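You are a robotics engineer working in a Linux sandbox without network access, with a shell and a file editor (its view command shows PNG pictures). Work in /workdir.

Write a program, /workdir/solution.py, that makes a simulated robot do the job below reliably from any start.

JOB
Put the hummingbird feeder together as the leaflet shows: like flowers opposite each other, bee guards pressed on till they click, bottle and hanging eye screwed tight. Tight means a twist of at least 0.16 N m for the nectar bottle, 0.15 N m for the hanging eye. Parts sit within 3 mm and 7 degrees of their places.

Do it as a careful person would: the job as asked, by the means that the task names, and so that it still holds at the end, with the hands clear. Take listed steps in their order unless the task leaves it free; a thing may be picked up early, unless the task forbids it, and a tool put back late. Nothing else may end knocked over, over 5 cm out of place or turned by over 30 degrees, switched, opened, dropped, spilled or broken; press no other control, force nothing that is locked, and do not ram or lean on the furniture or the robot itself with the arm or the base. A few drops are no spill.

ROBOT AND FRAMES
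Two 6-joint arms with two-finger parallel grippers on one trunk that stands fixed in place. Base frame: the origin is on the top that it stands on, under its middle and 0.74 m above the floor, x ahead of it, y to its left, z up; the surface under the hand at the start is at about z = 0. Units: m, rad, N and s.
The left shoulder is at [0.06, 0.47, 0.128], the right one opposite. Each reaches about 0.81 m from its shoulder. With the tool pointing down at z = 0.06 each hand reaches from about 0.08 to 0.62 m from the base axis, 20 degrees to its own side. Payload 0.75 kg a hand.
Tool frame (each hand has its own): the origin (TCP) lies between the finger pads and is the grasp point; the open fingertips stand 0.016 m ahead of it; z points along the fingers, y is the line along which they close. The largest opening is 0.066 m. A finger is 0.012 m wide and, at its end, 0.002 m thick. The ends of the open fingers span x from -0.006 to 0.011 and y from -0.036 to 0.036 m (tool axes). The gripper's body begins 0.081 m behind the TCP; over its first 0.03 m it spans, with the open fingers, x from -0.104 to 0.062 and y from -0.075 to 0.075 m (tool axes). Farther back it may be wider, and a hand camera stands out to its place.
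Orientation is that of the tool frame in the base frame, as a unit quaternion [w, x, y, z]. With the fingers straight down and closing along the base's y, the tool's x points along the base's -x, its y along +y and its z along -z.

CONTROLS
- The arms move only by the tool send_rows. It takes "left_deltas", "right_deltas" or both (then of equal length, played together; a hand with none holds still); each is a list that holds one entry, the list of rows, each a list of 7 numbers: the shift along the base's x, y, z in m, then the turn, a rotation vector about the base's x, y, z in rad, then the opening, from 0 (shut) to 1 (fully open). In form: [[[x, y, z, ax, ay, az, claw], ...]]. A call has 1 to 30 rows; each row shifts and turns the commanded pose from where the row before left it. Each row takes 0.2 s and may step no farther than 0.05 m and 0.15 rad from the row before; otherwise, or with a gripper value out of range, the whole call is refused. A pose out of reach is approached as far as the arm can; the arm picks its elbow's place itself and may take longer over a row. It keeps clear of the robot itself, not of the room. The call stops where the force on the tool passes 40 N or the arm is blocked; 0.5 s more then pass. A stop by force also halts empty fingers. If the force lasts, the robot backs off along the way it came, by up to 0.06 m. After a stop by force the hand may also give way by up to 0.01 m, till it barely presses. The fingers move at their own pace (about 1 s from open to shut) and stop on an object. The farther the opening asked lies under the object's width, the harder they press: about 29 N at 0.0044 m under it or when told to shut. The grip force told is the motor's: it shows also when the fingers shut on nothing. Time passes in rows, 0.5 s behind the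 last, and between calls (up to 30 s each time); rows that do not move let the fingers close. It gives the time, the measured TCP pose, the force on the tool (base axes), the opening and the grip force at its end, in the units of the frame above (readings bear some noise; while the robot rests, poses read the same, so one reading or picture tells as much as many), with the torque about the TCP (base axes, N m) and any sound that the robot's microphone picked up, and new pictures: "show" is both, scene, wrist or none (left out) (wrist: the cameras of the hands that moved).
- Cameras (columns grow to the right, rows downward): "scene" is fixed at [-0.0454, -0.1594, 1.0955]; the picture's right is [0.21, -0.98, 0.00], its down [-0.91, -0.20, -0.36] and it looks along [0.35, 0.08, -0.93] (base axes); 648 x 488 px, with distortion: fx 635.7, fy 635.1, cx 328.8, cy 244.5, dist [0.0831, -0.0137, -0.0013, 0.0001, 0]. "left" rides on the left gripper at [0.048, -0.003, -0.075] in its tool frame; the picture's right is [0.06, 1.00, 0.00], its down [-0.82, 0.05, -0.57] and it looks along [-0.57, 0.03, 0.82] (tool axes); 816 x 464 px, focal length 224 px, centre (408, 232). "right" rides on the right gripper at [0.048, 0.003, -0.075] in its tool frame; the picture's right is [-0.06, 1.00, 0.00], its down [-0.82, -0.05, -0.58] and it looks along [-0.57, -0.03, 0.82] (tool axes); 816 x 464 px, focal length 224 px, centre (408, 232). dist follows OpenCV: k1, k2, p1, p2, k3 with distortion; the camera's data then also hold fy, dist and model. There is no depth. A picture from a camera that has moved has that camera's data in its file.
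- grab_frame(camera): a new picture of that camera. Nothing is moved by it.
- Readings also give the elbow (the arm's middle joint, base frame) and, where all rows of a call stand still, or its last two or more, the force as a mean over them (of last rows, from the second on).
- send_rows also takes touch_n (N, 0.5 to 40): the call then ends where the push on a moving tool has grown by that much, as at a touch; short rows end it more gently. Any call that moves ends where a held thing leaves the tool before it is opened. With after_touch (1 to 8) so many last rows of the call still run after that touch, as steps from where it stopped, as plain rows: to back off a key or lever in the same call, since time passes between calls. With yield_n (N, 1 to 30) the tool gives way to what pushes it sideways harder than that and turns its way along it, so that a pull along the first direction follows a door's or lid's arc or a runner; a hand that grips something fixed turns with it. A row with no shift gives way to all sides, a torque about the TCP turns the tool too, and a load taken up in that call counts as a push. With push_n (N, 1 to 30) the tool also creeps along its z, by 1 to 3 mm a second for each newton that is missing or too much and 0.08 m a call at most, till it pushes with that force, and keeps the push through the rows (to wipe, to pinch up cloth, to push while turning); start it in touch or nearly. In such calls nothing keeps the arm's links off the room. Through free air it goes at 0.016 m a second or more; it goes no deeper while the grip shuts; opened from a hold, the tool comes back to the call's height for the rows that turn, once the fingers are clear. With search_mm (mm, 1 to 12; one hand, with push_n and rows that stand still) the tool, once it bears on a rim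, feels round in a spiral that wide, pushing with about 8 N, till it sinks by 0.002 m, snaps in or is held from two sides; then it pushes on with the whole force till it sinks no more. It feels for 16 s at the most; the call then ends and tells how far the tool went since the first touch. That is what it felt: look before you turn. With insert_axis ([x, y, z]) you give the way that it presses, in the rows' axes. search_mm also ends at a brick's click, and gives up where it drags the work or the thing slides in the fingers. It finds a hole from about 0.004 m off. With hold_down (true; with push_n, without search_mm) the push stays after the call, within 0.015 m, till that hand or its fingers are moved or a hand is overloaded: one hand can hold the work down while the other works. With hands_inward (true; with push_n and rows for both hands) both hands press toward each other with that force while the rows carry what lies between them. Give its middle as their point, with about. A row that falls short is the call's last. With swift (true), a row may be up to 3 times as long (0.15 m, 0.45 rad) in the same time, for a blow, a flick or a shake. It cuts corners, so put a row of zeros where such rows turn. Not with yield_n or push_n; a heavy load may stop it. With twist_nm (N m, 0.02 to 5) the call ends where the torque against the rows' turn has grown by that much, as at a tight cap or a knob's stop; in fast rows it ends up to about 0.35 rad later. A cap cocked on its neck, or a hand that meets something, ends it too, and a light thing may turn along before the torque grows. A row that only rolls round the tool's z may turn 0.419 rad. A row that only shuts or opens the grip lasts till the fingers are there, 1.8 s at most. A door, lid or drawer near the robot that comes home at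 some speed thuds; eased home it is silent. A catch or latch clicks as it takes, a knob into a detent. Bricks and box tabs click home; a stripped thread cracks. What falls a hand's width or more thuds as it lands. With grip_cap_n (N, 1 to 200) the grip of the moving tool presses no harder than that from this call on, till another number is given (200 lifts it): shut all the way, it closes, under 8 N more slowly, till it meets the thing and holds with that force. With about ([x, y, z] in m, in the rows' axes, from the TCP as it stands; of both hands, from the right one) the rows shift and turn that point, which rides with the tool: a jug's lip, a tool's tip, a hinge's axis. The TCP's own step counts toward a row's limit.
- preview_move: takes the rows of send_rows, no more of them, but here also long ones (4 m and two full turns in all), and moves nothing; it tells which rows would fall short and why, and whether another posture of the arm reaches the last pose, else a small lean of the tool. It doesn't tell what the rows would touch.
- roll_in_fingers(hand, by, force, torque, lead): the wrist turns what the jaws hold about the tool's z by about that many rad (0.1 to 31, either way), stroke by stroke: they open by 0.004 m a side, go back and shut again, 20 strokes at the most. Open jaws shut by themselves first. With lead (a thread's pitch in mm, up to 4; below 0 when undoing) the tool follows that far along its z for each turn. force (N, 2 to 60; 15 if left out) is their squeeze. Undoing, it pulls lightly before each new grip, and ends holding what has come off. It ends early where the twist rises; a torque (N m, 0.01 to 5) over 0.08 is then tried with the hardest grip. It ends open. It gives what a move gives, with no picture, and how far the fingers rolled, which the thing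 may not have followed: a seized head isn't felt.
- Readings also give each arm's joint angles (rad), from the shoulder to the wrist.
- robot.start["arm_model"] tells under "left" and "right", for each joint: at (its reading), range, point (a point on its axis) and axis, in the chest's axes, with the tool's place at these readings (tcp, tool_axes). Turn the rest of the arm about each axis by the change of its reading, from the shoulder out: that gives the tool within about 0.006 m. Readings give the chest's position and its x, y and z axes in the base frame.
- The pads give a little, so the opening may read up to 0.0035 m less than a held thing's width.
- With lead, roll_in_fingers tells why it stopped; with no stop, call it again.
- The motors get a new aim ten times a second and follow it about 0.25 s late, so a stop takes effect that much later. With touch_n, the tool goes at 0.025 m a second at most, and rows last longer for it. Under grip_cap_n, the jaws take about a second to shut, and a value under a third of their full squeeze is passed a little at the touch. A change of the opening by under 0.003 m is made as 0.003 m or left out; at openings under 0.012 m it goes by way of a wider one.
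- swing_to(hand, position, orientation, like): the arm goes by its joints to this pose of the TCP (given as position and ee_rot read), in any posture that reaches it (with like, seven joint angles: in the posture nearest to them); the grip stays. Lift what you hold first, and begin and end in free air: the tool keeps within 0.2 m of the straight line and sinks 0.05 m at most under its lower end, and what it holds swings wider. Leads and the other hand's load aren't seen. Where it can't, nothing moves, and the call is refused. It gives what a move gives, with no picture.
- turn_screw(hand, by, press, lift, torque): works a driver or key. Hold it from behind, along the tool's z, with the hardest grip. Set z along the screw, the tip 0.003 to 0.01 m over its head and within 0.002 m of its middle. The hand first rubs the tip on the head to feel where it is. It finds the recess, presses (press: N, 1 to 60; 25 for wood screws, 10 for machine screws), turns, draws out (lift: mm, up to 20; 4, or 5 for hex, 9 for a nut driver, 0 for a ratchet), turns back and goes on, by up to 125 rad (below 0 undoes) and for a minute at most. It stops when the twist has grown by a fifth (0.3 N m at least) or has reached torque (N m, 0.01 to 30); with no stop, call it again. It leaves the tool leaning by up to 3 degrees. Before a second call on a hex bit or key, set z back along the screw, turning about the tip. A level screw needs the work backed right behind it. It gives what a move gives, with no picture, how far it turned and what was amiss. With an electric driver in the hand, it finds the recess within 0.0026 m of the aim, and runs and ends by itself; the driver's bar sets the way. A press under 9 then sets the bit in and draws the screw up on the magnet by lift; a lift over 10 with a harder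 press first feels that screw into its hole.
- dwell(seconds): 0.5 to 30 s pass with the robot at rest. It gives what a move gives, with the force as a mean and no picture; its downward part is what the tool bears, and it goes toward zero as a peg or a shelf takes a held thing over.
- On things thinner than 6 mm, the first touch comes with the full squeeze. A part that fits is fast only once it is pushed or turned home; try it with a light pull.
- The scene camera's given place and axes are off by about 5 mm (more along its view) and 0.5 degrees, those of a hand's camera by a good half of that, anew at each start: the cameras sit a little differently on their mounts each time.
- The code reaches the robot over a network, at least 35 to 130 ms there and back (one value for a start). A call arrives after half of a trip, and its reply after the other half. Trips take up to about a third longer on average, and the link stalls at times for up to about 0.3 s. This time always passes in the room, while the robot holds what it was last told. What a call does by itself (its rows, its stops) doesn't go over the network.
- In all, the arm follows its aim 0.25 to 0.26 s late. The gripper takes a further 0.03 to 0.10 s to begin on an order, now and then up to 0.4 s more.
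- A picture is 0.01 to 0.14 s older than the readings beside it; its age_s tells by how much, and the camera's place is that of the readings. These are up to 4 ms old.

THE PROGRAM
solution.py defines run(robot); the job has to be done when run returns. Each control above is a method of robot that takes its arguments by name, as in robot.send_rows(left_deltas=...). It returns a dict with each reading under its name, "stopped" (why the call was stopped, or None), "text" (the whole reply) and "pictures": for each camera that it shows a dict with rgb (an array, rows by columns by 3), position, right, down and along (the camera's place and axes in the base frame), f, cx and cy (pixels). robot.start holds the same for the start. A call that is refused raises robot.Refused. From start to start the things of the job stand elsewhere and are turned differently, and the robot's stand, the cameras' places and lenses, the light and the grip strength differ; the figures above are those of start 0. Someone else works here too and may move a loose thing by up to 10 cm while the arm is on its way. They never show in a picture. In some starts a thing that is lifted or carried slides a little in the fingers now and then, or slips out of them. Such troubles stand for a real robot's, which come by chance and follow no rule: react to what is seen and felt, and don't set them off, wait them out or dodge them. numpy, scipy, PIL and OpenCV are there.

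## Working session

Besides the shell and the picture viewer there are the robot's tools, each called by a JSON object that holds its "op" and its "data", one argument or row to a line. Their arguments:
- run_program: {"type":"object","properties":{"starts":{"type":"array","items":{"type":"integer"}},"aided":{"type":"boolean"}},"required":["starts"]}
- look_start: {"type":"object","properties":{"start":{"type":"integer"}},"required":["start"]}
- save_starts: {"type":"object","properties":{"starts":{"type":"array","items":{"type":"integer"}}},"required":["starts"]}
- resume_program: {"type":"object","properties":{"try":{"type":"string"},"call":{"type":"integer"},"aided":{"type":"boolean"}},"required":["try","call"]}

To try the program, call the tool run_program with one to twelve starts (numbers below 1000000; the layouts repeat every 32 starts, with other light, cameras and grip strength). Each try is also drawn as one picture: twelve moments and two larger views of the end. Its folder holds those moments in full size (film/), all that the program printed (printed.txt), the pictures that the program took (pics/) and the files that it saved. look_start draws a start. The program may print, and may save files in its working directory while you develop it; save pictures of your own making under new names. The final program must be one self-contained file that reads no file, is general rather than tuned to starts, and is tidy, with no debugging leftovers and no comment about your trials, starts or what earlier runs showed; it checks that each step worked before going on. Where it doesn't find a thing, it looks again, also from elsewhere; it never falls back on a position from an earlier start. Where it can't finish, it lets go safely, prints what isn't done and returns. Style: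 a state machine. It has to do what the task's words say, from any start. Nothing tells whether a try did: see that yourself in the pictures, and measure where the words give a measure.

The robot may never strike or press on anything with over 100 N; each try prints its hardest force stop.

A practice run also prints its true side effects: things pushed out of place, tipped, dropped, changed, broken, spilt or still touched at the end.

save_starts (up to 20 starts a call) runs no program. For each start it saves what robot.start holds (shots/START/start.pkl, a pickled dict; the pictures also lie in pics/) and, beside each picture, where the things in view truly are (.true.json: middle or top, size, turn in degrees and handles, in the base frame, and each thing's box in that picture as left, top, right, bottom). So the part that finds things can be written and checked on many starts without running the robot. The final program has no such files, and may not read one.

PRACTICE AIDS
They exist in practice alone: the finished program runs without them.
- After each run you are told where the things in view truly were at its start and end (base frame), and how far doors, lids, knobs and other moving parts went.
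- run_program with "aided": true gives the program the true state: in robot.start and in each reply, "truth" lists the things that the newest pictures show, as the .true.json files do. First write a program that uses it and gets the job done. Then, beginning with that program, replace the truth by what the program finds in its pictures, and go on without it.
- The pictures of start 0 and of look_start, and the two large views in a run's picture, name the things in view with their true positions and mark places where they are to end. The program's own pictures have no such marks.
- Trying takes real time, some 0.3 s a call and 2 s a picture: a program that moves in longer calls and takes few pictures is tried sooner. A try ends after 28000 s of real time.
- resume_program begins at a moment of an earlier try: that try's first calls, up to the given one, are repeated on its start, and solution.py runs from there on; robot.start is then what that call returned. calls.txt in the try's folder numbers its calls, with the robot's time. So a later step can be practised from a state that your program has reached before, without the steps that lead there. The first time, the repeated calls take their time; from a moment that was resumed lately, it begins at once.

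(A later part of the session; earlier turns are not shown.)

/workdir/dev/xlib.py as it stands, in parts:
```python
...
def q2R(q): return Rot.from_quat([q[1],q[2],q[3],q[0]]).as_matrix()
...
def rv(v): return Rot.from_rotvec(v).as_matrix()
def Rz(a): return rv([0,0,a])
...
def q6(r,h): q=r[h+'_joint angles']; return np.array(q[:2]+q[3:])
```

```bash
cd /workdir/runs; ls; cat $(ls -d 0* | tail -1)/printed.txt | cut -c1-200 | sed 's/  */ /g'
```

```text
002_start1
004_start0
005_start0
 left cmd [0.3 0.35 0.25] err [ 3.1 -2.4 4.6] qerr [ -5. 14. -29. 9. 15. -5.] F [10.4, -5.5, 6.0]
 right cmd [ 0.3 -0.1 0.12] err [-2.4 -6.4 1.8] qerr [ -7. -20. 25. 9. -1. 1.] F [-8.3, -12.0, -3.1]
ax0 right cmd [ 0.302 -0.1 0.12 ] err [-2.5 -2.8 0.4] qerr [ -4. -10. 13. 9. 2. -3.] F [-10.2, -12.7, -3.4]
ax0 right cmd [ 0.304 -0.1 0.12 ] err [-2.9 -2.1 1.4] qerr [-2. -9. 10. 9. 3. -2.] F [-9.2, -12.4, -3.9]
ax0 right cmd [ 0.306 -0.1 0.12 ] err [-2.8 -2.1 1. ] qerr [ -1. -10. 12. 9. 3. -2.] F [-9.6, -12.7, -3.5]
ax0 right cmd [ 0.308 -0.1 0.12 ] err [-3.2 -2. 0.7] qerr [ -1. -10. 12. 9. 1. -1.] F [-9.8, -12.9, -3.3]
ax0 right cmd [ 0.31 -0.1 0.12] err [-3.4 -2. 0.5] qerr [ -1. -10. 13. 9. 1. -2.] F [-9.3, -12.9, -3.4]
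ax0 right cmd [ 0.314 -0.1 0.12 ] err [-3.3 -2.8 0.9] qerr [ -0. -11. 13. 9. 2. -3.] F [-11.1, -13.5, -2.9]
ax0 right cmd [ 0.318 -0.1 0.12 ] err [-2.9 -2.6 0.8] qerr [ -2. -10. 13. 9. 3. -3.] F [-10.4, -12.8, -3.7]
ax0 right cmd [ 0.322 -0.1 0.12 ] err [-3. -2.6 0.3] qerr [ -2. -10. 13. 9. 3. -3.] F [-10.8, -13.5, -3.9]
ax0 right cmd [ 0.32 -0.1 0.12] err [-0.9 -2.5 0.4] qerr [-5. -4. 7. 9. 5. -6.] F [-6.6, -9.9, -2.3]
ax0 right cmd [ 0.318 -0.1 0.12 ] err [ 1. -2.3 0.4] qerr [ -9. -1. -1. 9. 7. -10.] F [1.5, 0.4, 2.6]
ax0 right cmd [ 0.316 -0.1 0.12 ] err [ 1. -1.9 -0.7] qerr [ -8. 3. -3. 9. 7. -10.] F [5.3, 6.3, 4.1]
ax0 right cmd [ 0.314 -0.1 0.12 ] err [ 1.3 -1.3 -1.3] qerr [ -7. 7. -6. 9. 9. -10.] F [6.2, 7.2, 4.0]
ax0 right cmd [ 0.312 -0.1 0.12 ] err [ 1.7 -1.8 -5.2] qerr [-10. 11. 1. 9. 1. -12.] F [7.3, 9.9, 3.7]
ax0 right cmd [ 0.31 -0.1 0.12] err [ 1.7 -1.5 -6.7] qerr [-10. 15. 1. 9. 1. -11.] F [7.9, 10.2, 2.4]
ax0 right cmd [ 0.306 -0.1 0.12 ] err [ 0.9 -1.9 -10.1] qerr [-8. 22. 2. 9. 1. -9.] F [10.3, 13.7, 0.7]
ax0 right cmd [ 0.302 -0.1 0.12 ] err [ 0.8 -2.2 -12.6] qerr [ -9. 25. 5. 9. 2. -10.] F [10.7, 14.7, 1.3]
ax0 right cmd [ 0.298 -0.1 0.12 ] err [ 1.5 -2. -12. ] qerr [ -9. 27. -1. 9. 3. -12.] F [11.0, 15.5, 0.7]
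ax0 right cmd [ 0.294 -0.1 0.12 ] err [ 1. -1.8 -11.5] qerr [-9. 25. 0. 9. 4. -9.] F [10.2, 14.9, -0.3]
ax0 right cmd [ 0.29 -0.1 0.12] err [ 0.4 -1.4 -11.2] qerr [-6. 25. 1. 9. 3. -9.] F [11.5, 15.3, 1.4]
ax0 right cmd [ 0.3 -0.1 0.12] err [-3.8 -3.4 -9.6] qerr [-0. 8. 21. 9. -8. -2.] F [-4.4, -5.3, -6.0]
ax1 right cmd [ 0.3 -0.098 0.12 ] err [-2.1 -3.9 -6.7] qerr [-5. 2. 20. 9. -4. -7.] F [-5.2, -8.2, -5.9]
ax1 right cmd [ 0.3 -0.096 0.12 ] err [-1.2 -4.3 -4.2] qerr [-7. -3. 21. 9. -6. -9.] F [-5.7, -10.4, -4.7]
ax1 right cmd [ 0.3 -0.094 0.12 ] err [-1. -5. -2.5] qerr [ -8. -9. 23. 9. -7. -10.] F [-6.5, -12.4, -3.6]
ax1 right cmd [ 0.3 -0.092 0.12 ] err [-0.8 -4.2 0.6] qerr [ -7. -15. 19. 9. -6. -9.] F [-8.4, -14.2, -3.8]
ax1 right cmd [ 0.3 -0.09 0.12] err [-0.7 -4.2 0. ] qerr [ -7. -13. 21. 9. -8. -9.] F [-8.8, -14.5, -3.8]
ax1 right cmd [ 0.3 -0.086 0.12 ] err [-1.2 -4.5 0.3] qerr [ -7. -15. 22. 9. -7. -9.] F [-8.9, -13.7, -3.7]
ax1 right cmd [ 0.3 -0.082 0.12 ] err [-1.3 -4.4 -0.1] qerr [ -6. -15. 24. 9. -10. -9.] F [-8.7, -15.0, -4.3]
ax1 right cmd [ 0.3 -0.078 0.12 ] err [-1.2 -4.1 -0.3] qerr [ -5. -13. 21. 9. -9. -8.] F [-8.8, -15.0, -3.8]
ax1 right cmd [ 0.3 -0.08 0.12] err [-1.1 -1.6 -0.1] qerr [-3. -7. 9. 9. -3. -6.] F [-1.0, -1.4, 0.9]
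ax1 right cmd [ 0.3 -0.082 0.12 ] err [-1.1 0. -0.4] qerr [-1. -1. 2. 9. 0. -4.] F [2.9, 8.0, 3.5]
ax1 right cmd [ 0.3 -0.084 0.12 ] err [-1.6 0.3 -3.2] qerr [-1. 5. 1. 9. 0. -3.] F [4.4, 8.9, 3.7]
ax1 right cmd [ 0.3 -0.086 0.12 ] err [-1.8 -0.3 -6.2] qerr [-1. 11. 3. 9. -0. -2.] F [5.9, 10.7, 3.5]
ax1 right cmd [ 0.3 -0.088 0.12 ] err [-2. -0.5 -9.1] qerr [-1. 16. 5. 9. -0. -2.] F [8.2, 13.6, 2.3]
ax1 right cmd [ 0.3 -0.09 0.12] err [ -1.4 -0.4 -10.3] qerr [-2. 22. 2. 9. 1. -2.] F [8.6, 15.4, 1.8]
ax1 right cmd [ 0.3 -0.094 0.12 ] err [ -1.6 0.3 -13.8] qerr [-1. 30. -0. 9. -0. -4.] F [9.4, 17.0, -0.1]
ax1 right cmd [ 0.3 -0.098 0.12 ] err [ -1.5 0. -12.7] qerr [-1. 27. 2. 9. 1. -4.] F [10.1, 15.5, 1.2]
ax1 right cmd [ 0.3 -0.102 0.12 ] err [ -1.5 0. -13.1] qerr [-2. 29. -1. 9. 1. -4.] F [9.4, 16.0, 1.6]
ax1 right cmd [ 0.3 -0.106 0.12 ] err [ -1.2 -0.2 -11.8] qerr [-2. 26. 0. 9. 3. -4.] F [9.7, 15.7, 1.6]
ax1 right cmd [ 0.3 -0.11 0.12] err [ -1.3 -0.6 -11.6] qerr [-2. 25. 1. 9. 3. -4.] F [9.9, 14.9, 0.4]
ax1 right cmd [ 0.3 -0.1 0.12] err [-1.7 -4.8 -5.6] qerr [-7. -2. 21. 9. -6. -8.] F [-5.0, -9.0, -5.5]
ax2 right cmd [ 0.3 -0.1 0.122] err [-1.5 -4.2 -5.9] qerr [-5. -1. 21. 9. -7. -8.] F [-5.4, -8.8, -5.2]
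ax2 right cmd [ 0.3 -0.1 0.124] err [-1.6 -4.1 -7. ] qerr [-5. 1. 22. 9. -9. -8.] F [-5.6, -7.5, -5.5]
ax2 right cmd [ 0.3 -0.1 0.126] err [-1.5 -3.9 -7.3] qerr [-5. 3. 20. 9. -8. -8.] F [-5.0, -7.8, -5.7]
ax2 right cmd [ 0.3 -0.1 0.128] err [-1.1 -3.5 -7.6] qerr [-5. 4. 20. 9. -9. -8.] F [-4.4, -8.4, -6.9]
ax2 right cmd [ 0.3 -0.1 0.13] err [-1.3 -3.6 -8.2] qerr [-5. 6. 19. 9. -6. -8.] F [-4.4, -7.1, -6.0]
ax2 right cmd [ 0.3 -0.1 0.134] err [-1.2 -3.2 -8.9] qerr [-5. 9. 19. 9. -8. -8.] F [-3.1, -6.9, -5.5]
ax2 right cmd [ 0.3 -0.1 0.138] err [-1. -3. -9.7] qerr [-5. 11. 15. 9. -6. -8.] F [-2.1, -6.7, -6.3]
ax2 right cmd [ 0.3 -0.1 0.142] err [ -1. -2.7 -10.5] qerr [-5. 14. 15. 10. -5. -8.] F [-2.3, -5.5, -6.5]
ax2 right cmd [ 0.3 -0.1 0.14] err [-0.9 -2.5 -8.2] qerr [-5. 13. 10. 10. 2. -8.] F [0.8, 1.6, -2.3]
ax2 right cmd [ 0.3 -0.1 0.138] err [-0.3 -1.8 -6. ] qerr [-5. 11. 5. 10. 3. -8.] F [3.6, 5.1, 1.1]
ax2 right cmd [ 0.3 -0.1 0.136] err [ 0.1 -1.1 -4.4] qerr [-5. 8. 2. 10. 2. -8.] F [6.6, 10.4, 3.3]
ax2 right cmd [ 0.3 -0.1 0.134] err [ 0.2 -0.6 -3.4] qerr [-5. 7. 1. 9. 3. -6.] F [6.9, 9.0, 4.4]
ax2 right cmd [ 0.3 -0.1 0.132] err [-0.1 -0.9 -3.5] qerr [-5. 5. 3. 9. 0. -6.] F [5.4, 9.6, 4.8]
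ax2 right cmd [ 0.3 -0.1 0.13] err [ 0.1 -1. -2.3] qerr [-5. 4. 0. 9. 3. -6.] F [5.6, 7.2, 4.7]
ax2 right cmd [ 0.3 -0.1 0.126] err [-0.3 -1.4 -1.9] qerr [-5. 1. 5. 9. -1. -6.] F [4.8, 7.3, 4.5]
ax2 right cmd [ 0.3 -0.1 0.122] err [ 0. -1.3 -0.1] qerr [-5. -3. 4. 9. 0. -6.] F [4.5, 6.7, 5.5]
ax2 right cmd [ 0.3 -0.1 0.118] err [ 0. -1.2 1.5] qerr [-5. -6. 3. 9. 2. -6.] F [3.4, 5.2, 4.9]
ax2 right cmd [ 0.3 -0.1 0.114] err [ 0. -1.1 3.1] qerr [-5. -8. 1. 9. 2. -6.] F [3.1, 3.8, 5.2]
ax2 right cmd [ 0.3 -0.1 0.11] err [ 0. -1.1 4.3] qerr [ -5. -11. 4. 9. 2. -6.] F [2.2, 2.9, 4.6]
ax2 right cmd [ 0.3 -0.1 0.12] err [-1.7 -3.6 -4.2] qerr [-5. -2. 18. 9. -6. -6.] F [-6.2, -10.1, -4.7]
base right cmd [ 0.3324 -0.017 0.16 ] err [-0.4 -2.8 -1.1] qerr [ -1. -17. 34. 2. -17. -0.] F [-13.0, -22.0, -7.9]
base right cmd [ 0.3324 -0.017 0.09 ] err [ 0.7 -1.4 4.3] qerr [ -3. -12. 9. 2. -5. -0.] F [2.5, 3.7, 5.7]
base right cmd [ 0.2834 -0.027 0.085 ] err [ -0.4 -2.6 -16.8] qerr [-3. 30. 7. 0. -7. -2.] F [9.9, 19.4, -0.4]
base right cmd [0.3192 0.0022 0.16 ] err [-1.3 -1.3 -1.4] qerr [ -3. -17. 36. 9. -21. 3.] F [-14.3, -24.2, -8.6]
base right cmd [0.3192 0.0022 0.09 ] err [-0.6 -0.7 -3. ] qerr [ -3. -3. 14. 9. -10. -1.] F [4.7, 9.1, 6.3]
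base right cmd [ 0.2922 -0.0398 0.085 ] err [ 0.4 -3.2 -17.3] qerr [-8. 32. 3. 10. -1. -4.] F [11.1, 18.5, -1.0]
base right cmd [0.2962 0.0062 0.16 ] err [ 0.4 -2.1 -1.9] qerr [-7. 2. 1. 14. 8. 2.] F [-12.8, -24.1, -7.9]
base right cmd [0.2962 0.0062 0.09 ] err [ 0.6 -1.2 -0.4] qerr [-7. 5. -9. 14. 14. -3.] F [4.4, 6.0, 5.3]
base right cmd [ 0.3075 -0.0425 0.085 ] err [ -3.6 -1.9 -16.8] qerr [-1. 36. -4. 14. 14. -3.] F [10.0, 19.7, -1.2]
side right cmd [ 0.27 -0.07 0.08] err [ 0.4 -1.9 -10.9] qerr [ -6. 24. -2. 24. 2. -27.] F [7.6, 12.3, -2.6]
side right cmd [ 0.25 -0.1 0.08] err [ 0.1 -1.3 -8. ] qerr [ -11. 16. 1. -3173. 545. 3167.] F [5.2, 11.9, -3.7]
side right cmd [ 0.3 -0.08 0.1 ] err [-3. -3.4 1. ] qerr [ -6. -16. 16. -3188. 283. 3183.] F [-7.0, -10.4, 0.7]
 right cmd [ 0.3 -0.25 0.15] err [ -2.8 162.8 -52.6] qerr [ 333. 124. 324. -1705. -1160. 1084.] F [-5.7, -5.9, 1.2]
 right cmd [ 0.335 -0.3 0.09 ] err [ -9.2 179.2 -27.9] qerr [ 378. 120. 278. -3016. -893. 2460.] F [-8.4, 9.0, 9.0]
part right cmd [ 0.335 -0.3 0.04 ] err [ -8.8 179.4 -25.9] qerr [ 388. 184. 223. -3002. -539. 2504.] F [3.7, -0.1, 6.4]
 right cmd [ 0.335 -0.3 0.09 ] err [-14.3 174.5 -44.9] qerr [ 387. 148. 294. -2946. -888. 2437.] F [-2.9, 1.1, -10.4]
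 right cmd [ 0.35 -0.413 0.09 ] err [-22.8 264.5 -37.6] qerr [ 694. 179. 244. -3011. -879. 2815.] F [-6.4, 22.8, -3.3]
part right cmd [ 0.35 -0.413 0.04 ] err [-21.4 265.4 -24.3] qerr [ 696. 216. 189. -3067. -498. 2874.] F [3.7, 0.5, 7.3]
 right cmd [ 0.35 -0.413 0.09 ] err [-26.3 260. -42.5] qerr [ 696. 180. 265. -3014. -861. 2818.] F [-14.2, 11.3, -10.1]
 right cmd [ 0.531 -0.397 0.1 ] err [-201.2 246.3 -46.9] qerr [ 727. -371. 1046. -3012. -1126. 2857.] F [-22.7, 13.1, -1.8]
part right cmd [ 0.531 -0.397 0.05 ] err [-197.6 251.6 -33.6] qerr [ 734. -278. 971. -3047. -803. 2897.] F [3.0, 1.9, 7.4]
 right cmd [ 0.531 -0.397 0.1 ] err [-201.8 245. -52.7] qerr [ 727. -357. 1050. -3016. -1117. 2860.] F [-18.1, 13.8, -7.0]
 right cmd [ 0.435 -0.19 0.1 ] err [-195.9 244. -36.4] qerr [ 741. 4. 405. -1365. -901. 1029.] F [-1.4, -11.2, 4.9]
part right cmd [ 0.435 -0.19 0.05 ] err [-192.4 255.7 -2.2] qerr [ 743. 15. 312. -1655. -757. 1349.] F [-1.7, -16.6, 24.9]
 right cmd [ 0.435 -0.19 0.1 ] err [-198.2 247.5 -48.3] qerr [ 748. 38. 387. -1356. -899. 1040.] F [0.4, -0.8, -0.7]
 right cmd [ 0.25 -0.3 0.15] err [-196.1 252.7 -47.4] qerr [ 1178. 421. -20. -1192. -485. 1131.] F [-3.2, 13.7, -3.6]
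bottle right cmd [ 0.2119 -0.2633 0.11 ] err [-162.6 216.4 -9.6] qerr [ 972. 359. -92. -1222. -376. 1975.] F [-6.0, 12.4, -3.9]
bottle right cmd [ 0.2267 -0.3179 0.11 ] err [-171.6 255.3 -0.7] qerr [ 1227. 537. -321. -1042. -73. 721.] F [6.0, -11.6, -0.7]
 right cmd [ 0.3 -0.3 0.25] err [-174.5 259.2 -16.8] qerr [ 986. 41. 240. -668. -936. 265.] F [-1.5, 1.4, -7.2]
 left cmd [0.362 0.102 0.08 ] err [-3.8 7.1 5.5] qerr [ -8. -32. 35. 10. -4. -11.] F [-10.4, 12.4, -1.8]
eye left cmd [0.3717 0.0994 0.045 ] err [-2.5 2. 8.5] qerr [ -3. -29. 22. 10. -6. -6.] F [-1.5, 1.0, 4.8]
 left cmd [0.362 0.102 0.08 ] err [ -3. 6.3 -16.1] qerr [ -8. 17. 30. 10. -14. -13.] F [-0.4, 1.1, -8.6]
 left cmd [0.362 0.102 0.08 ] err [-4.1 4.2 -8.7] qerr [-8. 13. 7. 19. 17. -5.] F [-3.2, 2.4, -5.9]
eye left cmd [0.367 0.0933 0.045 ] err [-2. 4.6 7. ] qerr [-11. -18. 7. 19. 21. -12.] F [-6.5, 8.5, 1.3]
 left cmd [0.362 0.102 0.08 ] err [ -4.1 4. -14.5] qerr [-8. 27. 7. 19. 12. -9.] F [2.0, -0.9, -8.0]
 left cmd [0.362 0.102 0.08 ] err [-4.4 4.5 -8.1] qerr [-10. 25. -12. 23. 43. -9.] F [-3.5, 5.0, -5.3]
eye left cmd [0.3594 0.0923 0.045 ] err [-0.5 3.1 9. ] qerr [-12. -10. -17. 23. 42. -19.] F [2.2, -2.5, 5.3]
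 left cmd [0.362 0.102 0.08 ] err [ -5.2 5.7 -15.6] qerr [-10. 38. -5. 23. 38. -12.] F [-2.0, 1.0, -8.0]
ring left cmd [0.34 0.344 0.12 ] err [-0.1 0. 3.2] qerr [ -9. -2. -10. 16. 16. -23.] F [13.0, -6.4, -1.2]
ring left cmd [0.39 0.344 0.04 ] err [-6.2 3.5 8.5] qerr [-11. -39. 20. 16. 15. -23.] F [-12.1, 3.4, 1.6]
ring left cmd [0.25 0.344 0.04 ] err [-0.9 2.9 6.3] qerr [-19. -22. -5. 14. 32. -27.] F [12.2, -5.5, -2.2]
 left cmd [0.3 0.3 0.2] err [-4.2 4.4 5.8] qerr [-10. -28. 8. 10. 11. -12.] F [-8.3, 6.6, -5.7]
leaf left cmd [0.53 0.16 0.2 ] err [-3.1 3.8 3.3] qerr [ -8. -15. 11. 21. 8. -20.] F [-13.8, 9.2, -3.7]
op left cmd [0.36 0.3 0.12] err [ 0.9 -0.1 1.6] qerr [ -6. 4. -11. 10. 13. -6.] F [11.5, -7.4, -0.7]
op left cmd [0.36 0.3 0.12] err [-0.8 0.8 1.7] qerr [ -8. 4. -10. 10. 22. -6.] F [7.1, -2.9, -3.0]
op left cmd [0.36 0.3 0.12] err [-0.7 1.2 1.6] qerr [ -8. 2. -8. 10. 18. -17.] F [12.1, -6.6, 0.4]
op left cmd [0.36 0.3 0.12] err [-0.9 1.2 1.7] qerr [-10. -0. -8. 10. 18. -17.] F [9.1, -5.8, -0.7]
op left cmd [0.36 0.3 0.12] err [-0.9 1.2 1.7] qerr [-10. -0. -6. 12. 17. -17.] F [10.7, -5.2, 0.1]
op left cmd [0.36 0.3 0.12] err [-1.6 1.9 2.4] qerr [-10. -1. -6. 12. 22. -17.] F [1.9, -1.5, -4.6]
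```

```bash
cd /workdir; cat > dev/mont.py <<'E'
import cv2,numpy as np,sys
def mont(files,out='/workdir/tmp/a.png',cols=2,crop=None,scale=1.0,flip=False):
    ims=[]
    for f in files:
        im=cv2.imread(f) if isinstance(f,str) else f
        if crop: im=im[crop[1]:crop[3],crop[0]:crop[2]]
        if flip: im=im[::-1,::-1]
        im=cv2.resize(im,None,fx=scale,fy=scale,interpolation=cv2.INTER_CUBIC if scale>1 else cv2.INTER_AREA).copy()
        if isinstance(f,str): cv2.putText(im,f.split('/')[-1][:-4],(4,16),0,0.55,(255,255,0),1)
        ims.append(im)
    H=max(i.shape[0] for i in ims); W=max(i.shape[1] for i in ims)
    ims=[np.pad(i,((0,H-i.shape[0]),(0,W-i.shape[1]),(0,0))) for i in ims]
    while len(ims)%cols: ims.append(np.zeros_like(ims[0]))
    cv2.imwrite(out,np.vstack([np.hstack(ims[i:i+cols]) for i in range(0,len(ims),cols)]))
E
ls runs/005_start0/pics/*.png | xargs -n1 basename | tr '\n' ' '; cd dev; python3 -c "
from mont import *
import glob
f=sorted(glob.glob('../runs/005_start0/pics/*_right.png'))
mont([f[i] for i in (4,5,6,10,11,12)],crop=(150,0,666,330),scale=1.5)
f=sorted(glob.glob('../runs/005_start0/pics/*_left.png'))
mont([f[i] for i in (1,2,3,4,5,6,7,10,13)],crop=(170,0,646,330),scale=1.2,cols=3,out='../tmp/b.png')
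"
```

```text
000_left.png 000_right.png 000_scene.png 072_right.png 073_right.png 075_right.png 076_right.png 077_right.png 079_right.png 080_right.png 081_right.png 083_right.png 084_right.png 085_right.png 087_right.png 090_right.png 094_right.png 098_right.png 101_right.png 105_right.png 106_right.png 110_left.png 114_left.png 118_left.png 120_left.png 122_left.png 123_left.png 125_left.png 127_left.png 128_left.png 129_left.png 131_left.png 132_left.png 133_left.png 
```

View /workdir/tmp/a.png

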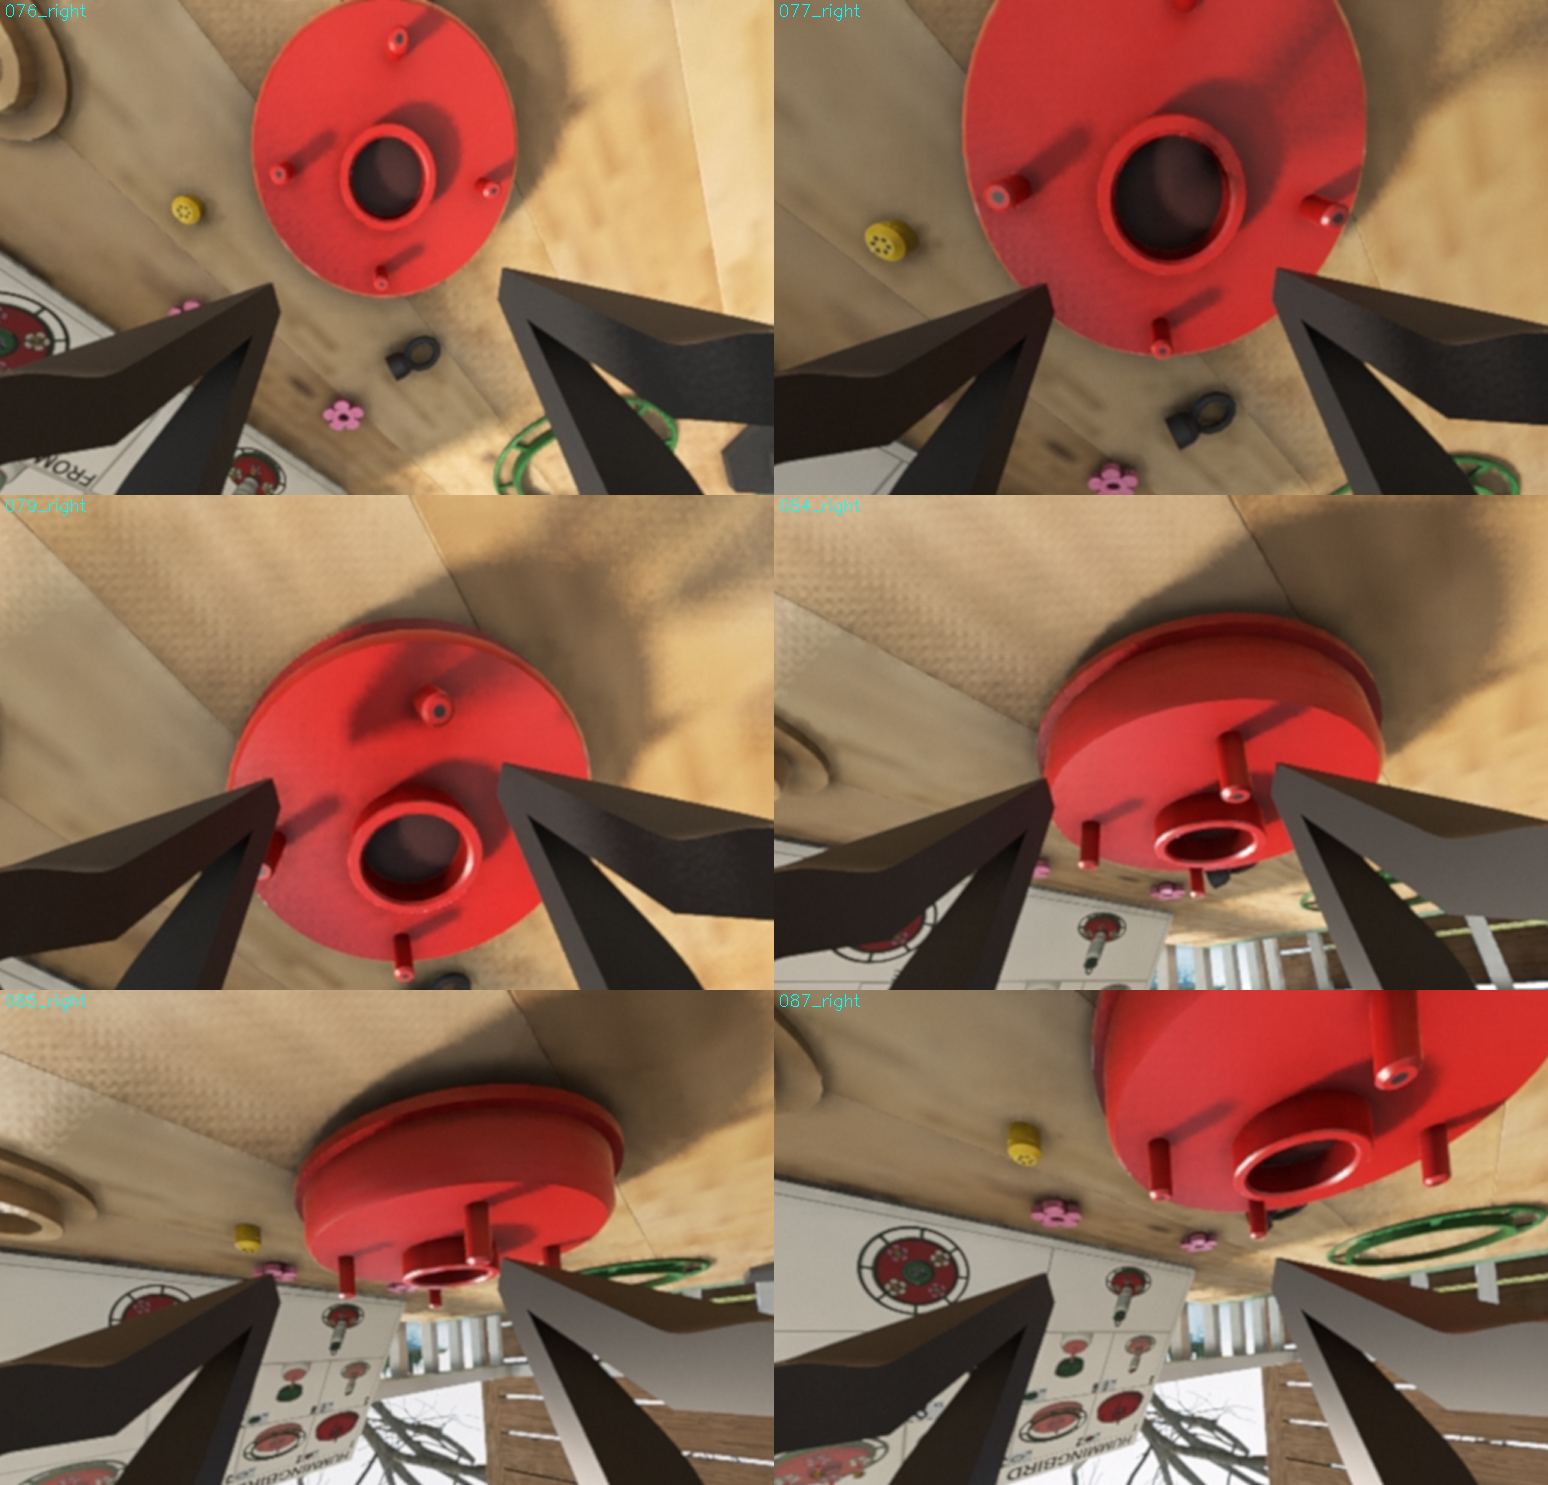

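View /workdir/tmp/b.png

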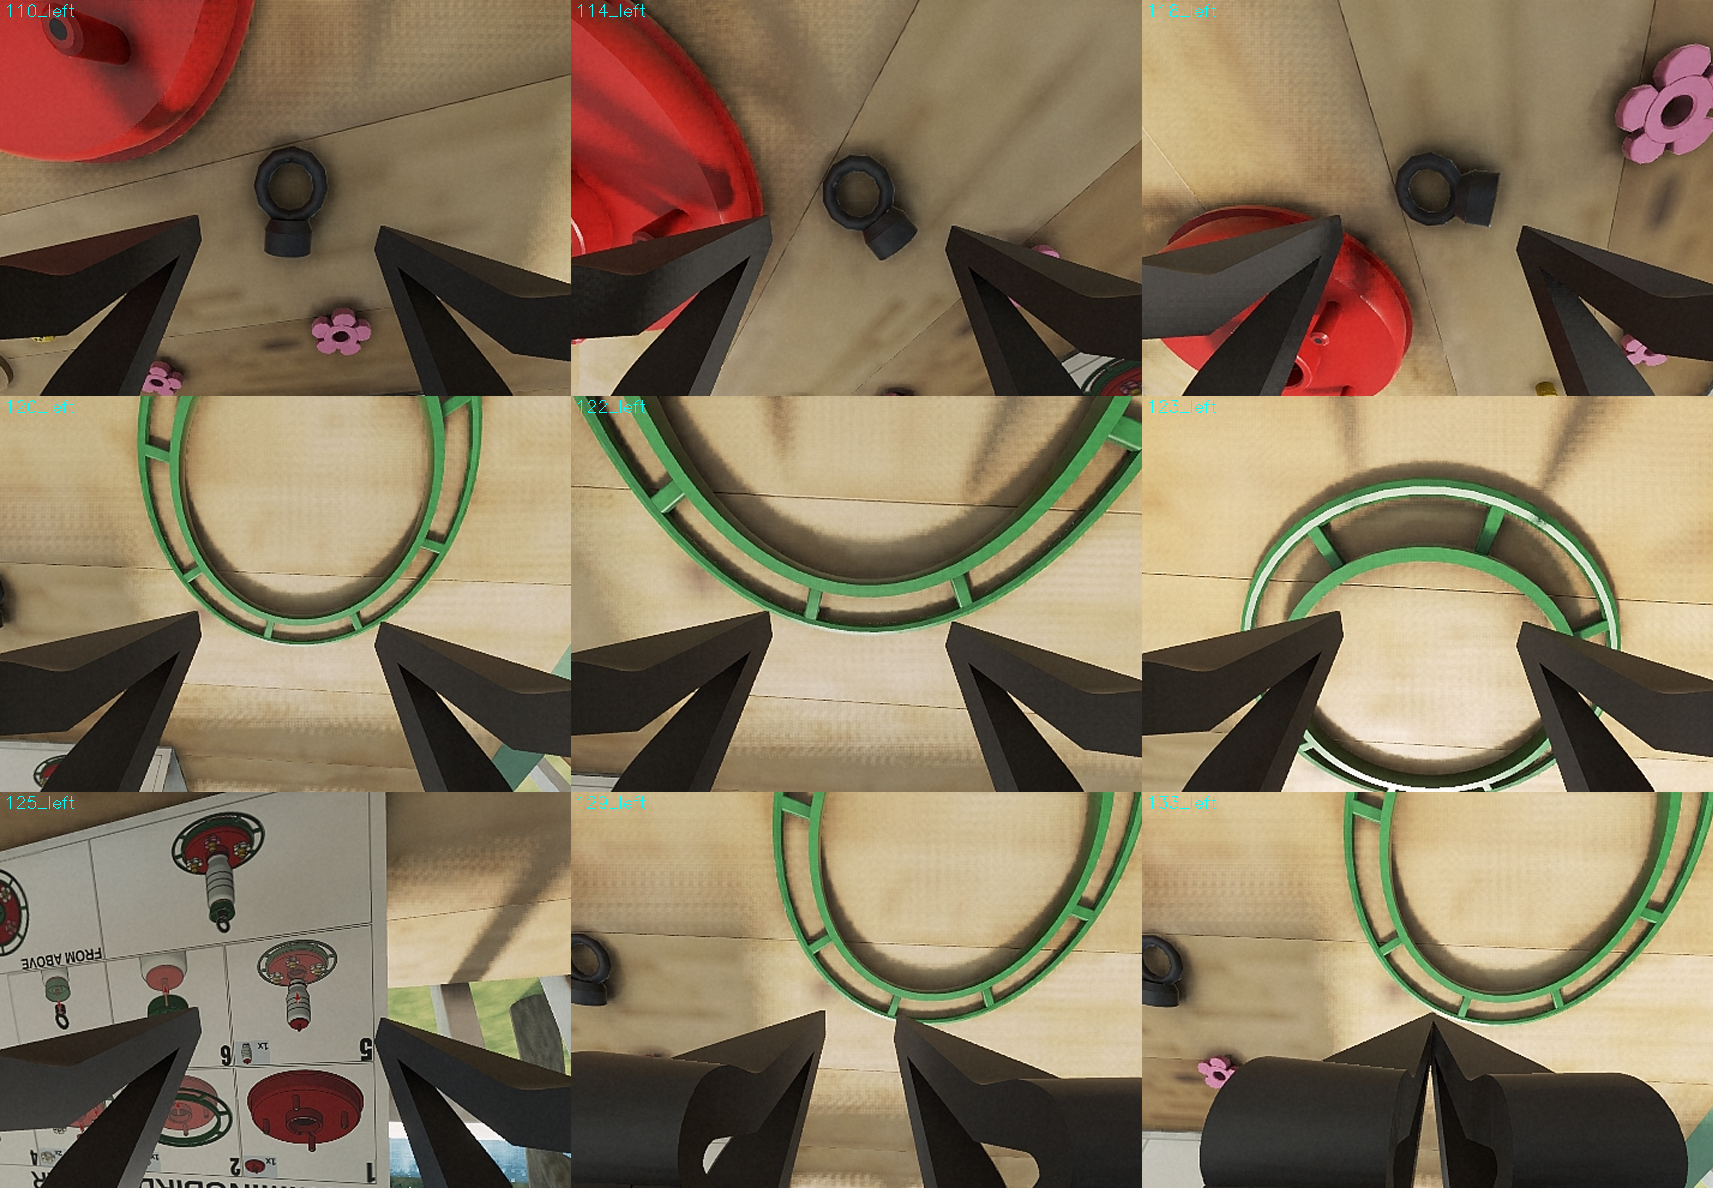

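```bash
cd /workdir
cat > dev/ba.py <<'E'
import sys,pickle,cv2,numpy as np,json
sys.path.insert(0,'/workdir/dev')
from xlib import *
from mont import mont
from scipy.optimize import least_squares
from scipy.ndimage import map_coordinates
rec=pickle.load(open('/workdir/runs/005_start0/rec.pkl','rb'))
V=[e for e in rec if e['tag'] in('base','side')]
def cam(e):
    p=e['r']['pictures'][e['h']]
    return np.array([p['right'],p['down'],p['along']]).T,np.array(p['position']),p
def proj(R,t,P,p):
    c=(P-t)@R
    return np.stack([p['f']*c[...,0]/c[...,2]+p['cx']-.5,p['f']*c[...,1]/c[...,2]+p['cy']-.5],-1)
B=np.array([0.303,-0.023,0]); 
def circ(r,z,n=120):
    a=np.linspace(0,2*np.pi,n,endpoint=False); return np.stack([r*np.cos(a),r*np.sin(a),0*a+z],-1)
def spouts(r,z): return np.array([Rz(np.radians(95+45+90*k))@[r,0,z] for k in range(4)])
if __name__=='__main__':
    ims=[]
    for e in V[3:6]+V[9:]:
        R,t,p=cam(e); im=p['rgb'][:,:,::-1].copy()
        for P in (circ(.076,0),circ(.072,.033),circ(.0185,.046),spouts(.05,.055)):
            for u in proj(R,t,P+B,p): cv2.circle(im,tuple(np.round(u).astype(int)),1,(255,255,0),-1)
        ims.append(im)
    mont(ims,crop=(150,0,666,330),cols=3)
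    for e in V[:1]+[e for e in rec if e['tag']=='eye'][:1]:
        R,t,p=cam(e); h=e['h']; Rt=q2R(e['r'][h+'_ee_rot']); print(Rt.T@(t-e['r'][h+'_position']),'\n',(Rt.T@R).T)
E
python3 dev/ba.py
```

```text
[ 0.0482  0.0022 -0.0762] 
 [[-0.0594  0.9982 -0.0004]
 [-0.8175 -0.0488 -0.5739]
 [-0.5728 -0.0337  0.819 ]]
[ 0.0473 -0.0026 -0.0755] 
 [[ 0.0605  0.9982 -0.0014]
 [-0.8162  0.0488 -0.5757]
 [-0.5746  0.0358  0.8176]]
```

View /workdir/tmp/a.png

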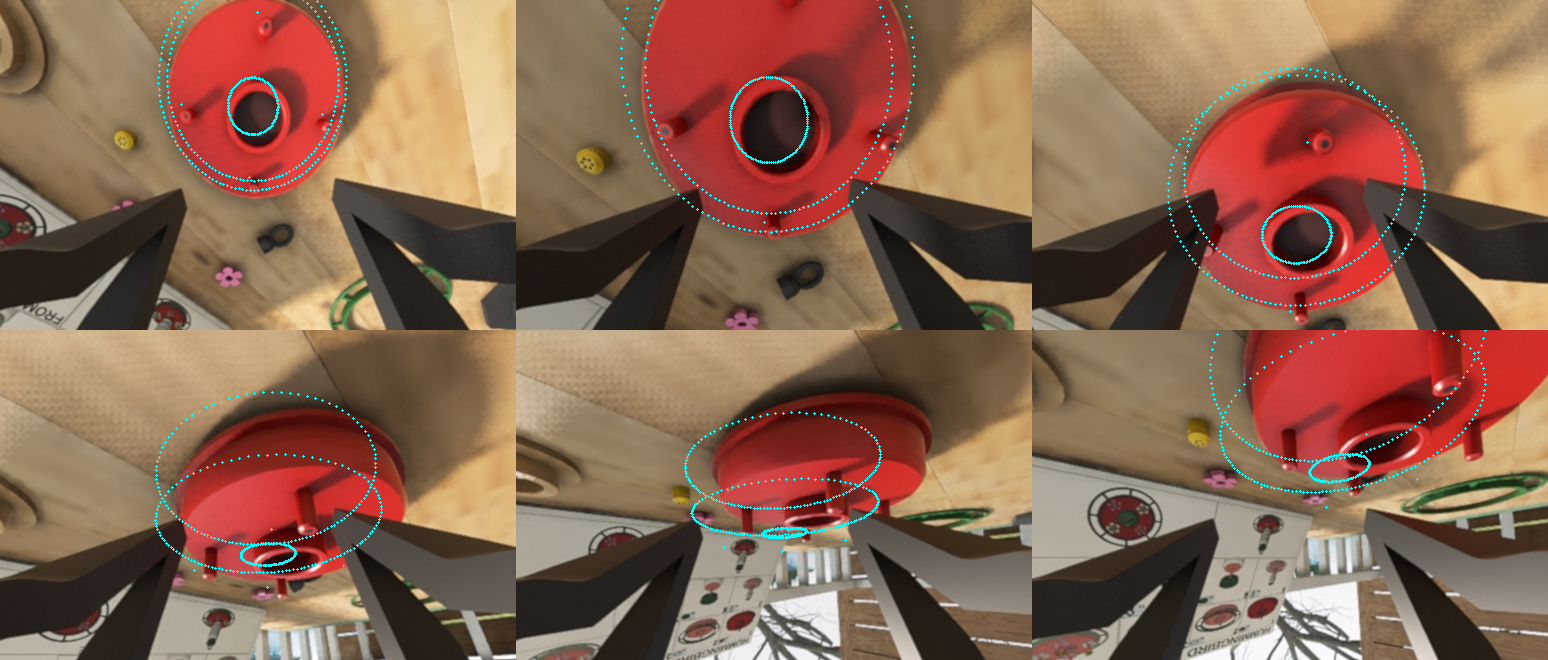

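```bash
cd /workdir; cat > dev/ba2.py <<'E'
from ba import *
def ring(r,z,n=72,c=(0,0)): return circ(r,z,n)+[c[0],c[1],0]
names='rf hf rb hb rt ht rci rco hc rs sr'.split()
s0=dict(rf=.076,hf=.005,rb=.072,hb=.024,rt=.069,ht=.034,rci=.0185,rco=.0235,hc=.046,rs=.05,sr=.004)
def model(s):
    sol=[np.vstack([ring(s['rf'],0),ring(s['rf'],s['hf'])]),np.vstack([ring(s['rb'],s['hf']),ring(s['rb'],s['hb']),ring(s['rt'],s['ht'])]),np.vstack([ring(s['rco'],s['ht']),ring(s['rco'],s['hc'])])]
    for c in spouts(s['rs'],0): sol.append(np.vstack([ring(s['sr'],s['ht'],16,c),ring(s['sr'],.054,16,c),ring(s['sr']-.001,.055,16,c)]))
    return sol
man={3:([(398,39),(279,174),(492,190),(381,284)],(387,179)),4:([(224,197),(563,217),(387,350)],(397,196)),5:([(439,216),(264,378),(404,478)],(416,364)),
9:([(463,299),(316,372),(424,400)],(436,350)),10:([(479,272),(347,307),(435,317)],(447,285)),11:([(625,86),(387,207),(663,193),(484,246)],(529,173))}
ids={3:[0,1,3,2],4:[1,3,2],5:[0,1,2],9:[0,1,2],10:[0,1,2],11:[0,1,3,2]}
def px(u): return (np.array(u,float)+.5)/1.5-.5+[150,0]
def pose(i,x):
    R,t,p=cam(V[i]); return rv(x[:3])@R,t+x[3:],p
R,t,p=cam(V[3]); print(proj(R,t,spouts(.05,.055)+B,p),px(man[3][0]))
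U=proj(R,t,spouts(.05,.055)+B,p); k0=[int(np.argmin(np.linalg.norm(U-px(u),axis=1))) for u in man[3][0]]
order={0:k0[0],1:k0[1],3:k0[2],2:k0[3]}
def pres(i,x,s):
    R,t,p=pose(i,x); P=np.vstack([spouts(s['rs'],.055)[[order[k] for k in ids[i]]],[[0,0,s['hc']]]])+B
    return (proj(R,t,P,p)-px(man[i][0]+[man[i][1]])).ravel()
X={i:least_squares(lambda x:np.r_[pres(i,x,s0),x[:3]/.2,x[3:]/.05],np.zeros(6)).x for i in man}
def edges(i,x,s,L):
    R,t,p=pose(i,x); im=cv2.GaussianBlur(p['rgb'].astype(np.float32),(0,0),.8); H,W=im.shape[:2]
    sol=model(s); mask=np.zeros((H,W),np.uint8); hull=[]
    for P in sol:
        u=proj(R,t,P+B,p); k=cv2.convexHull(u.astype(np.float32),returnPoints=False)[:,0]; hull.append((u,k)); cv2.fillConvexPoly(mask,np.round(u[k]*16).astype(np.int32),1,shift=4)
    out=[]
    def search(u,n,kind):
        S=np.arange(-L-3,L+3.01,.25); q=u+S[:,None]*n
        if q.min()<1 or q[:,0].max()>W-2 or q[:,1].max()>H-2: return
        c=np.stack([map_coordinates(im[...,k],[q[:,1],q[:,0]],order=1) for k in range(3)],-1)
        red=(c[:,0]-c[:,1])/(c[:,0]+10)
        g=np.linalg.norm(np.gradient(c,axis=0),axis=1)
        if kind=='sil':
            ok=(red[:-24]>.5)&(red[24:]<.42)&(c[24:,0]>50); g=np.abs(np.gradient(c[:,1]))[12:-12]*ok
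        elif kind=='in': g=np.gradient(c[:,0])[12:-12]*(red[24:]>.5)
        else: g=np.abs(np.gradient(c[:,0]))[12:-12]*(red[24:]>.5)*(red[:-24]>.5)
        j=np.argmax(g)
        if g[j]>.6 and 0<j<len(g)-1: return q[12+j]
    for si,(u,k) in enumerate(hull):
        c=u[k].mean(0)
        for a,b in zip(k,np.roll(k,-1)):
            d=u[b]-u[a]; l=np.linalg.norm(d); n=np.array([d[1],-d[0]])/max(l,1e-6); n*=np.sign(n@(u[a]-c))
            m=max(1,int(l/5))
            for f in (np.arange(m)+.5)/m:
                w=u[a]+f*d; o=np.round(w+2*n).astype(int)
                if 0<=o[0]<W and 0<=o[1]<H and not mask[o[1],o[0]]:
                    e=search(w,n,'sil')
                    if e is not None: out.append(('s',si,a,b,f,n,e))
    for kind,r,z in (('in','rci','hc'),('top','rco','hc'),('top','rt','ht')):
        P=ring(s[r],s[z]); u=proj(R,t,P+B,p); d=np.roll(u,-1,0)-np.roll(u,1,0); n=np.stack([d[:,1],-d[:,0]],-1); n/=np.linalg.norm(n,axis=1)[:,None]; n*=np.sign(np.sum(n*(u-u.mean(0)),1))[:,None]
        for a in range(72):
            if kind=='top' and (P[a,:2]@(t-B-P[a])[:2])/s[r]<.04: continue
            e=search(u[a],n[a],kind)
            if e is not None: out.append(('r',r,z,a,0,n[a],e))
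    return out
def eres(i,x,s,E):
    R,t,p=pose(i,x); sol=model(s); P=[]; rr={}
    for k,si,a,b,f,n,e in E:
        if k=='s': P.append(sol[si][a]*(1-f)+sol[si][b]*f)
        else:
            if si not in rr: rr[si]=ring(s[si],s[a])
            P.append(rr[si][b])
    return np.sum((proj(R,t,np.array(P)+B,p)-np.array([e[6] for e in E]))*np.array([e[5] for e in E]),1)
s=dict(s0); free=names[1:]
for L in (10,6,4,3,2,2):
    E={i:edges(i,X[i],s,L) for i in man}
    def f(v):
        ss=dict(s0,**dict(zip(free,v[36:]/1000)))
        return np.concatenate([np.r_[2*pres(i,v[6*j:6*j+6],ss),eres(i,v[6*j:6*j+6],ss,E[i])] for j,i in enumerate(man)]+[(v[36:]-[s0[n]*1000 for n in free])/5])
    r=least_squares(f,np.r_[np.concatenate([X[i] for i in man]),[s[n]*1000 for n in free]],loss='soft_l1',f_scale=.4,x_scale='jac',max_nfev=15)
    X={i:r.x[6*j:6*j+6] for j,i in enumerate(man)}; s=dict(s0,**dict(zip(free,r.x[36:]/1000)))
print({k:round(v*1000,1) for k,v in s.items()},np.median(abs(r.fun)))
ims=[]
for i in man:
    R,t,p=pose(i,X[i]); im=cv2.resize(p['rgb'][:,:,::-1],None,fx=2,fy=2)
    for e in E[i]: cv2.circle(im,tuple(np.round(e[6]*2+.5).astype(int)),1,(255,255,0),-1)
    ims.append(im); print(i,np.degrees(X[i][:3]).round(1),(X[i][3:]*1000).round(1),q6(V[i]['r'],'right'))
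mont(ims,crop=(400,0,1200,660),cols=3,scale=.65)
E
cd dev; time python3 ba2.py
```

```text
[[471.9448 114.1676]
 [406.9666  11.8935]
 [331.0998 104.0359]
 [399.4291 176.6115]] [[415.1667  25.8333]
 [335.8333 115.8333]
 [477.8333 126.5   ]
 [403.8333 189.1667]]
{'rf': 76.0, 'hf': np.float64(15.0), 'rb': np.float64(76.0), 'hb': np.float64(8.1), 'rt': np.float64(70.3), 'ht': np.float64(33.6), 'rci': np.float64(19.6), 'rco': np.float64(19.9), 'hc': np.float64(48.0), 'rs': np.float64(53.8), 'sr': np.float64(3.9)} 0.4176328058136528
3 [-0.9  2.2  0.5] [ 5.5 -6.5  5.6] [1.066 0.7   0.74  0.009 1.7   0.072]
4 [-0.4  2.8 -0. ] [ 7.1 -7.3  4.7] [1.066 0.703 0.972 0.009 1.468 0.068]
5 [-0.5  3.  -0.9] [ 6.7 -6.4  4.1] [1.068 0.543 1.319 0.01  1.314 0.072]
9 [-1.3  2.1  1.7] [ 16.  -12.    0.6] [ 1.143  0.15   2.059 -0.347  0.396  0.525]
10 [ 1.6 -1.2  0.2] [25.7 -8.4  1. ] [ 1.201  0.03   2.396 -2.124  0.264  2.334]
11 [ 1.1 -0.6  0.3] [25.7 -6.1  2.6] [ 1.075  0.049  2.248 -1.943  0.134  2.054]
real	0m12.374s
user	0m16.099s
sys	0m0.189s
```

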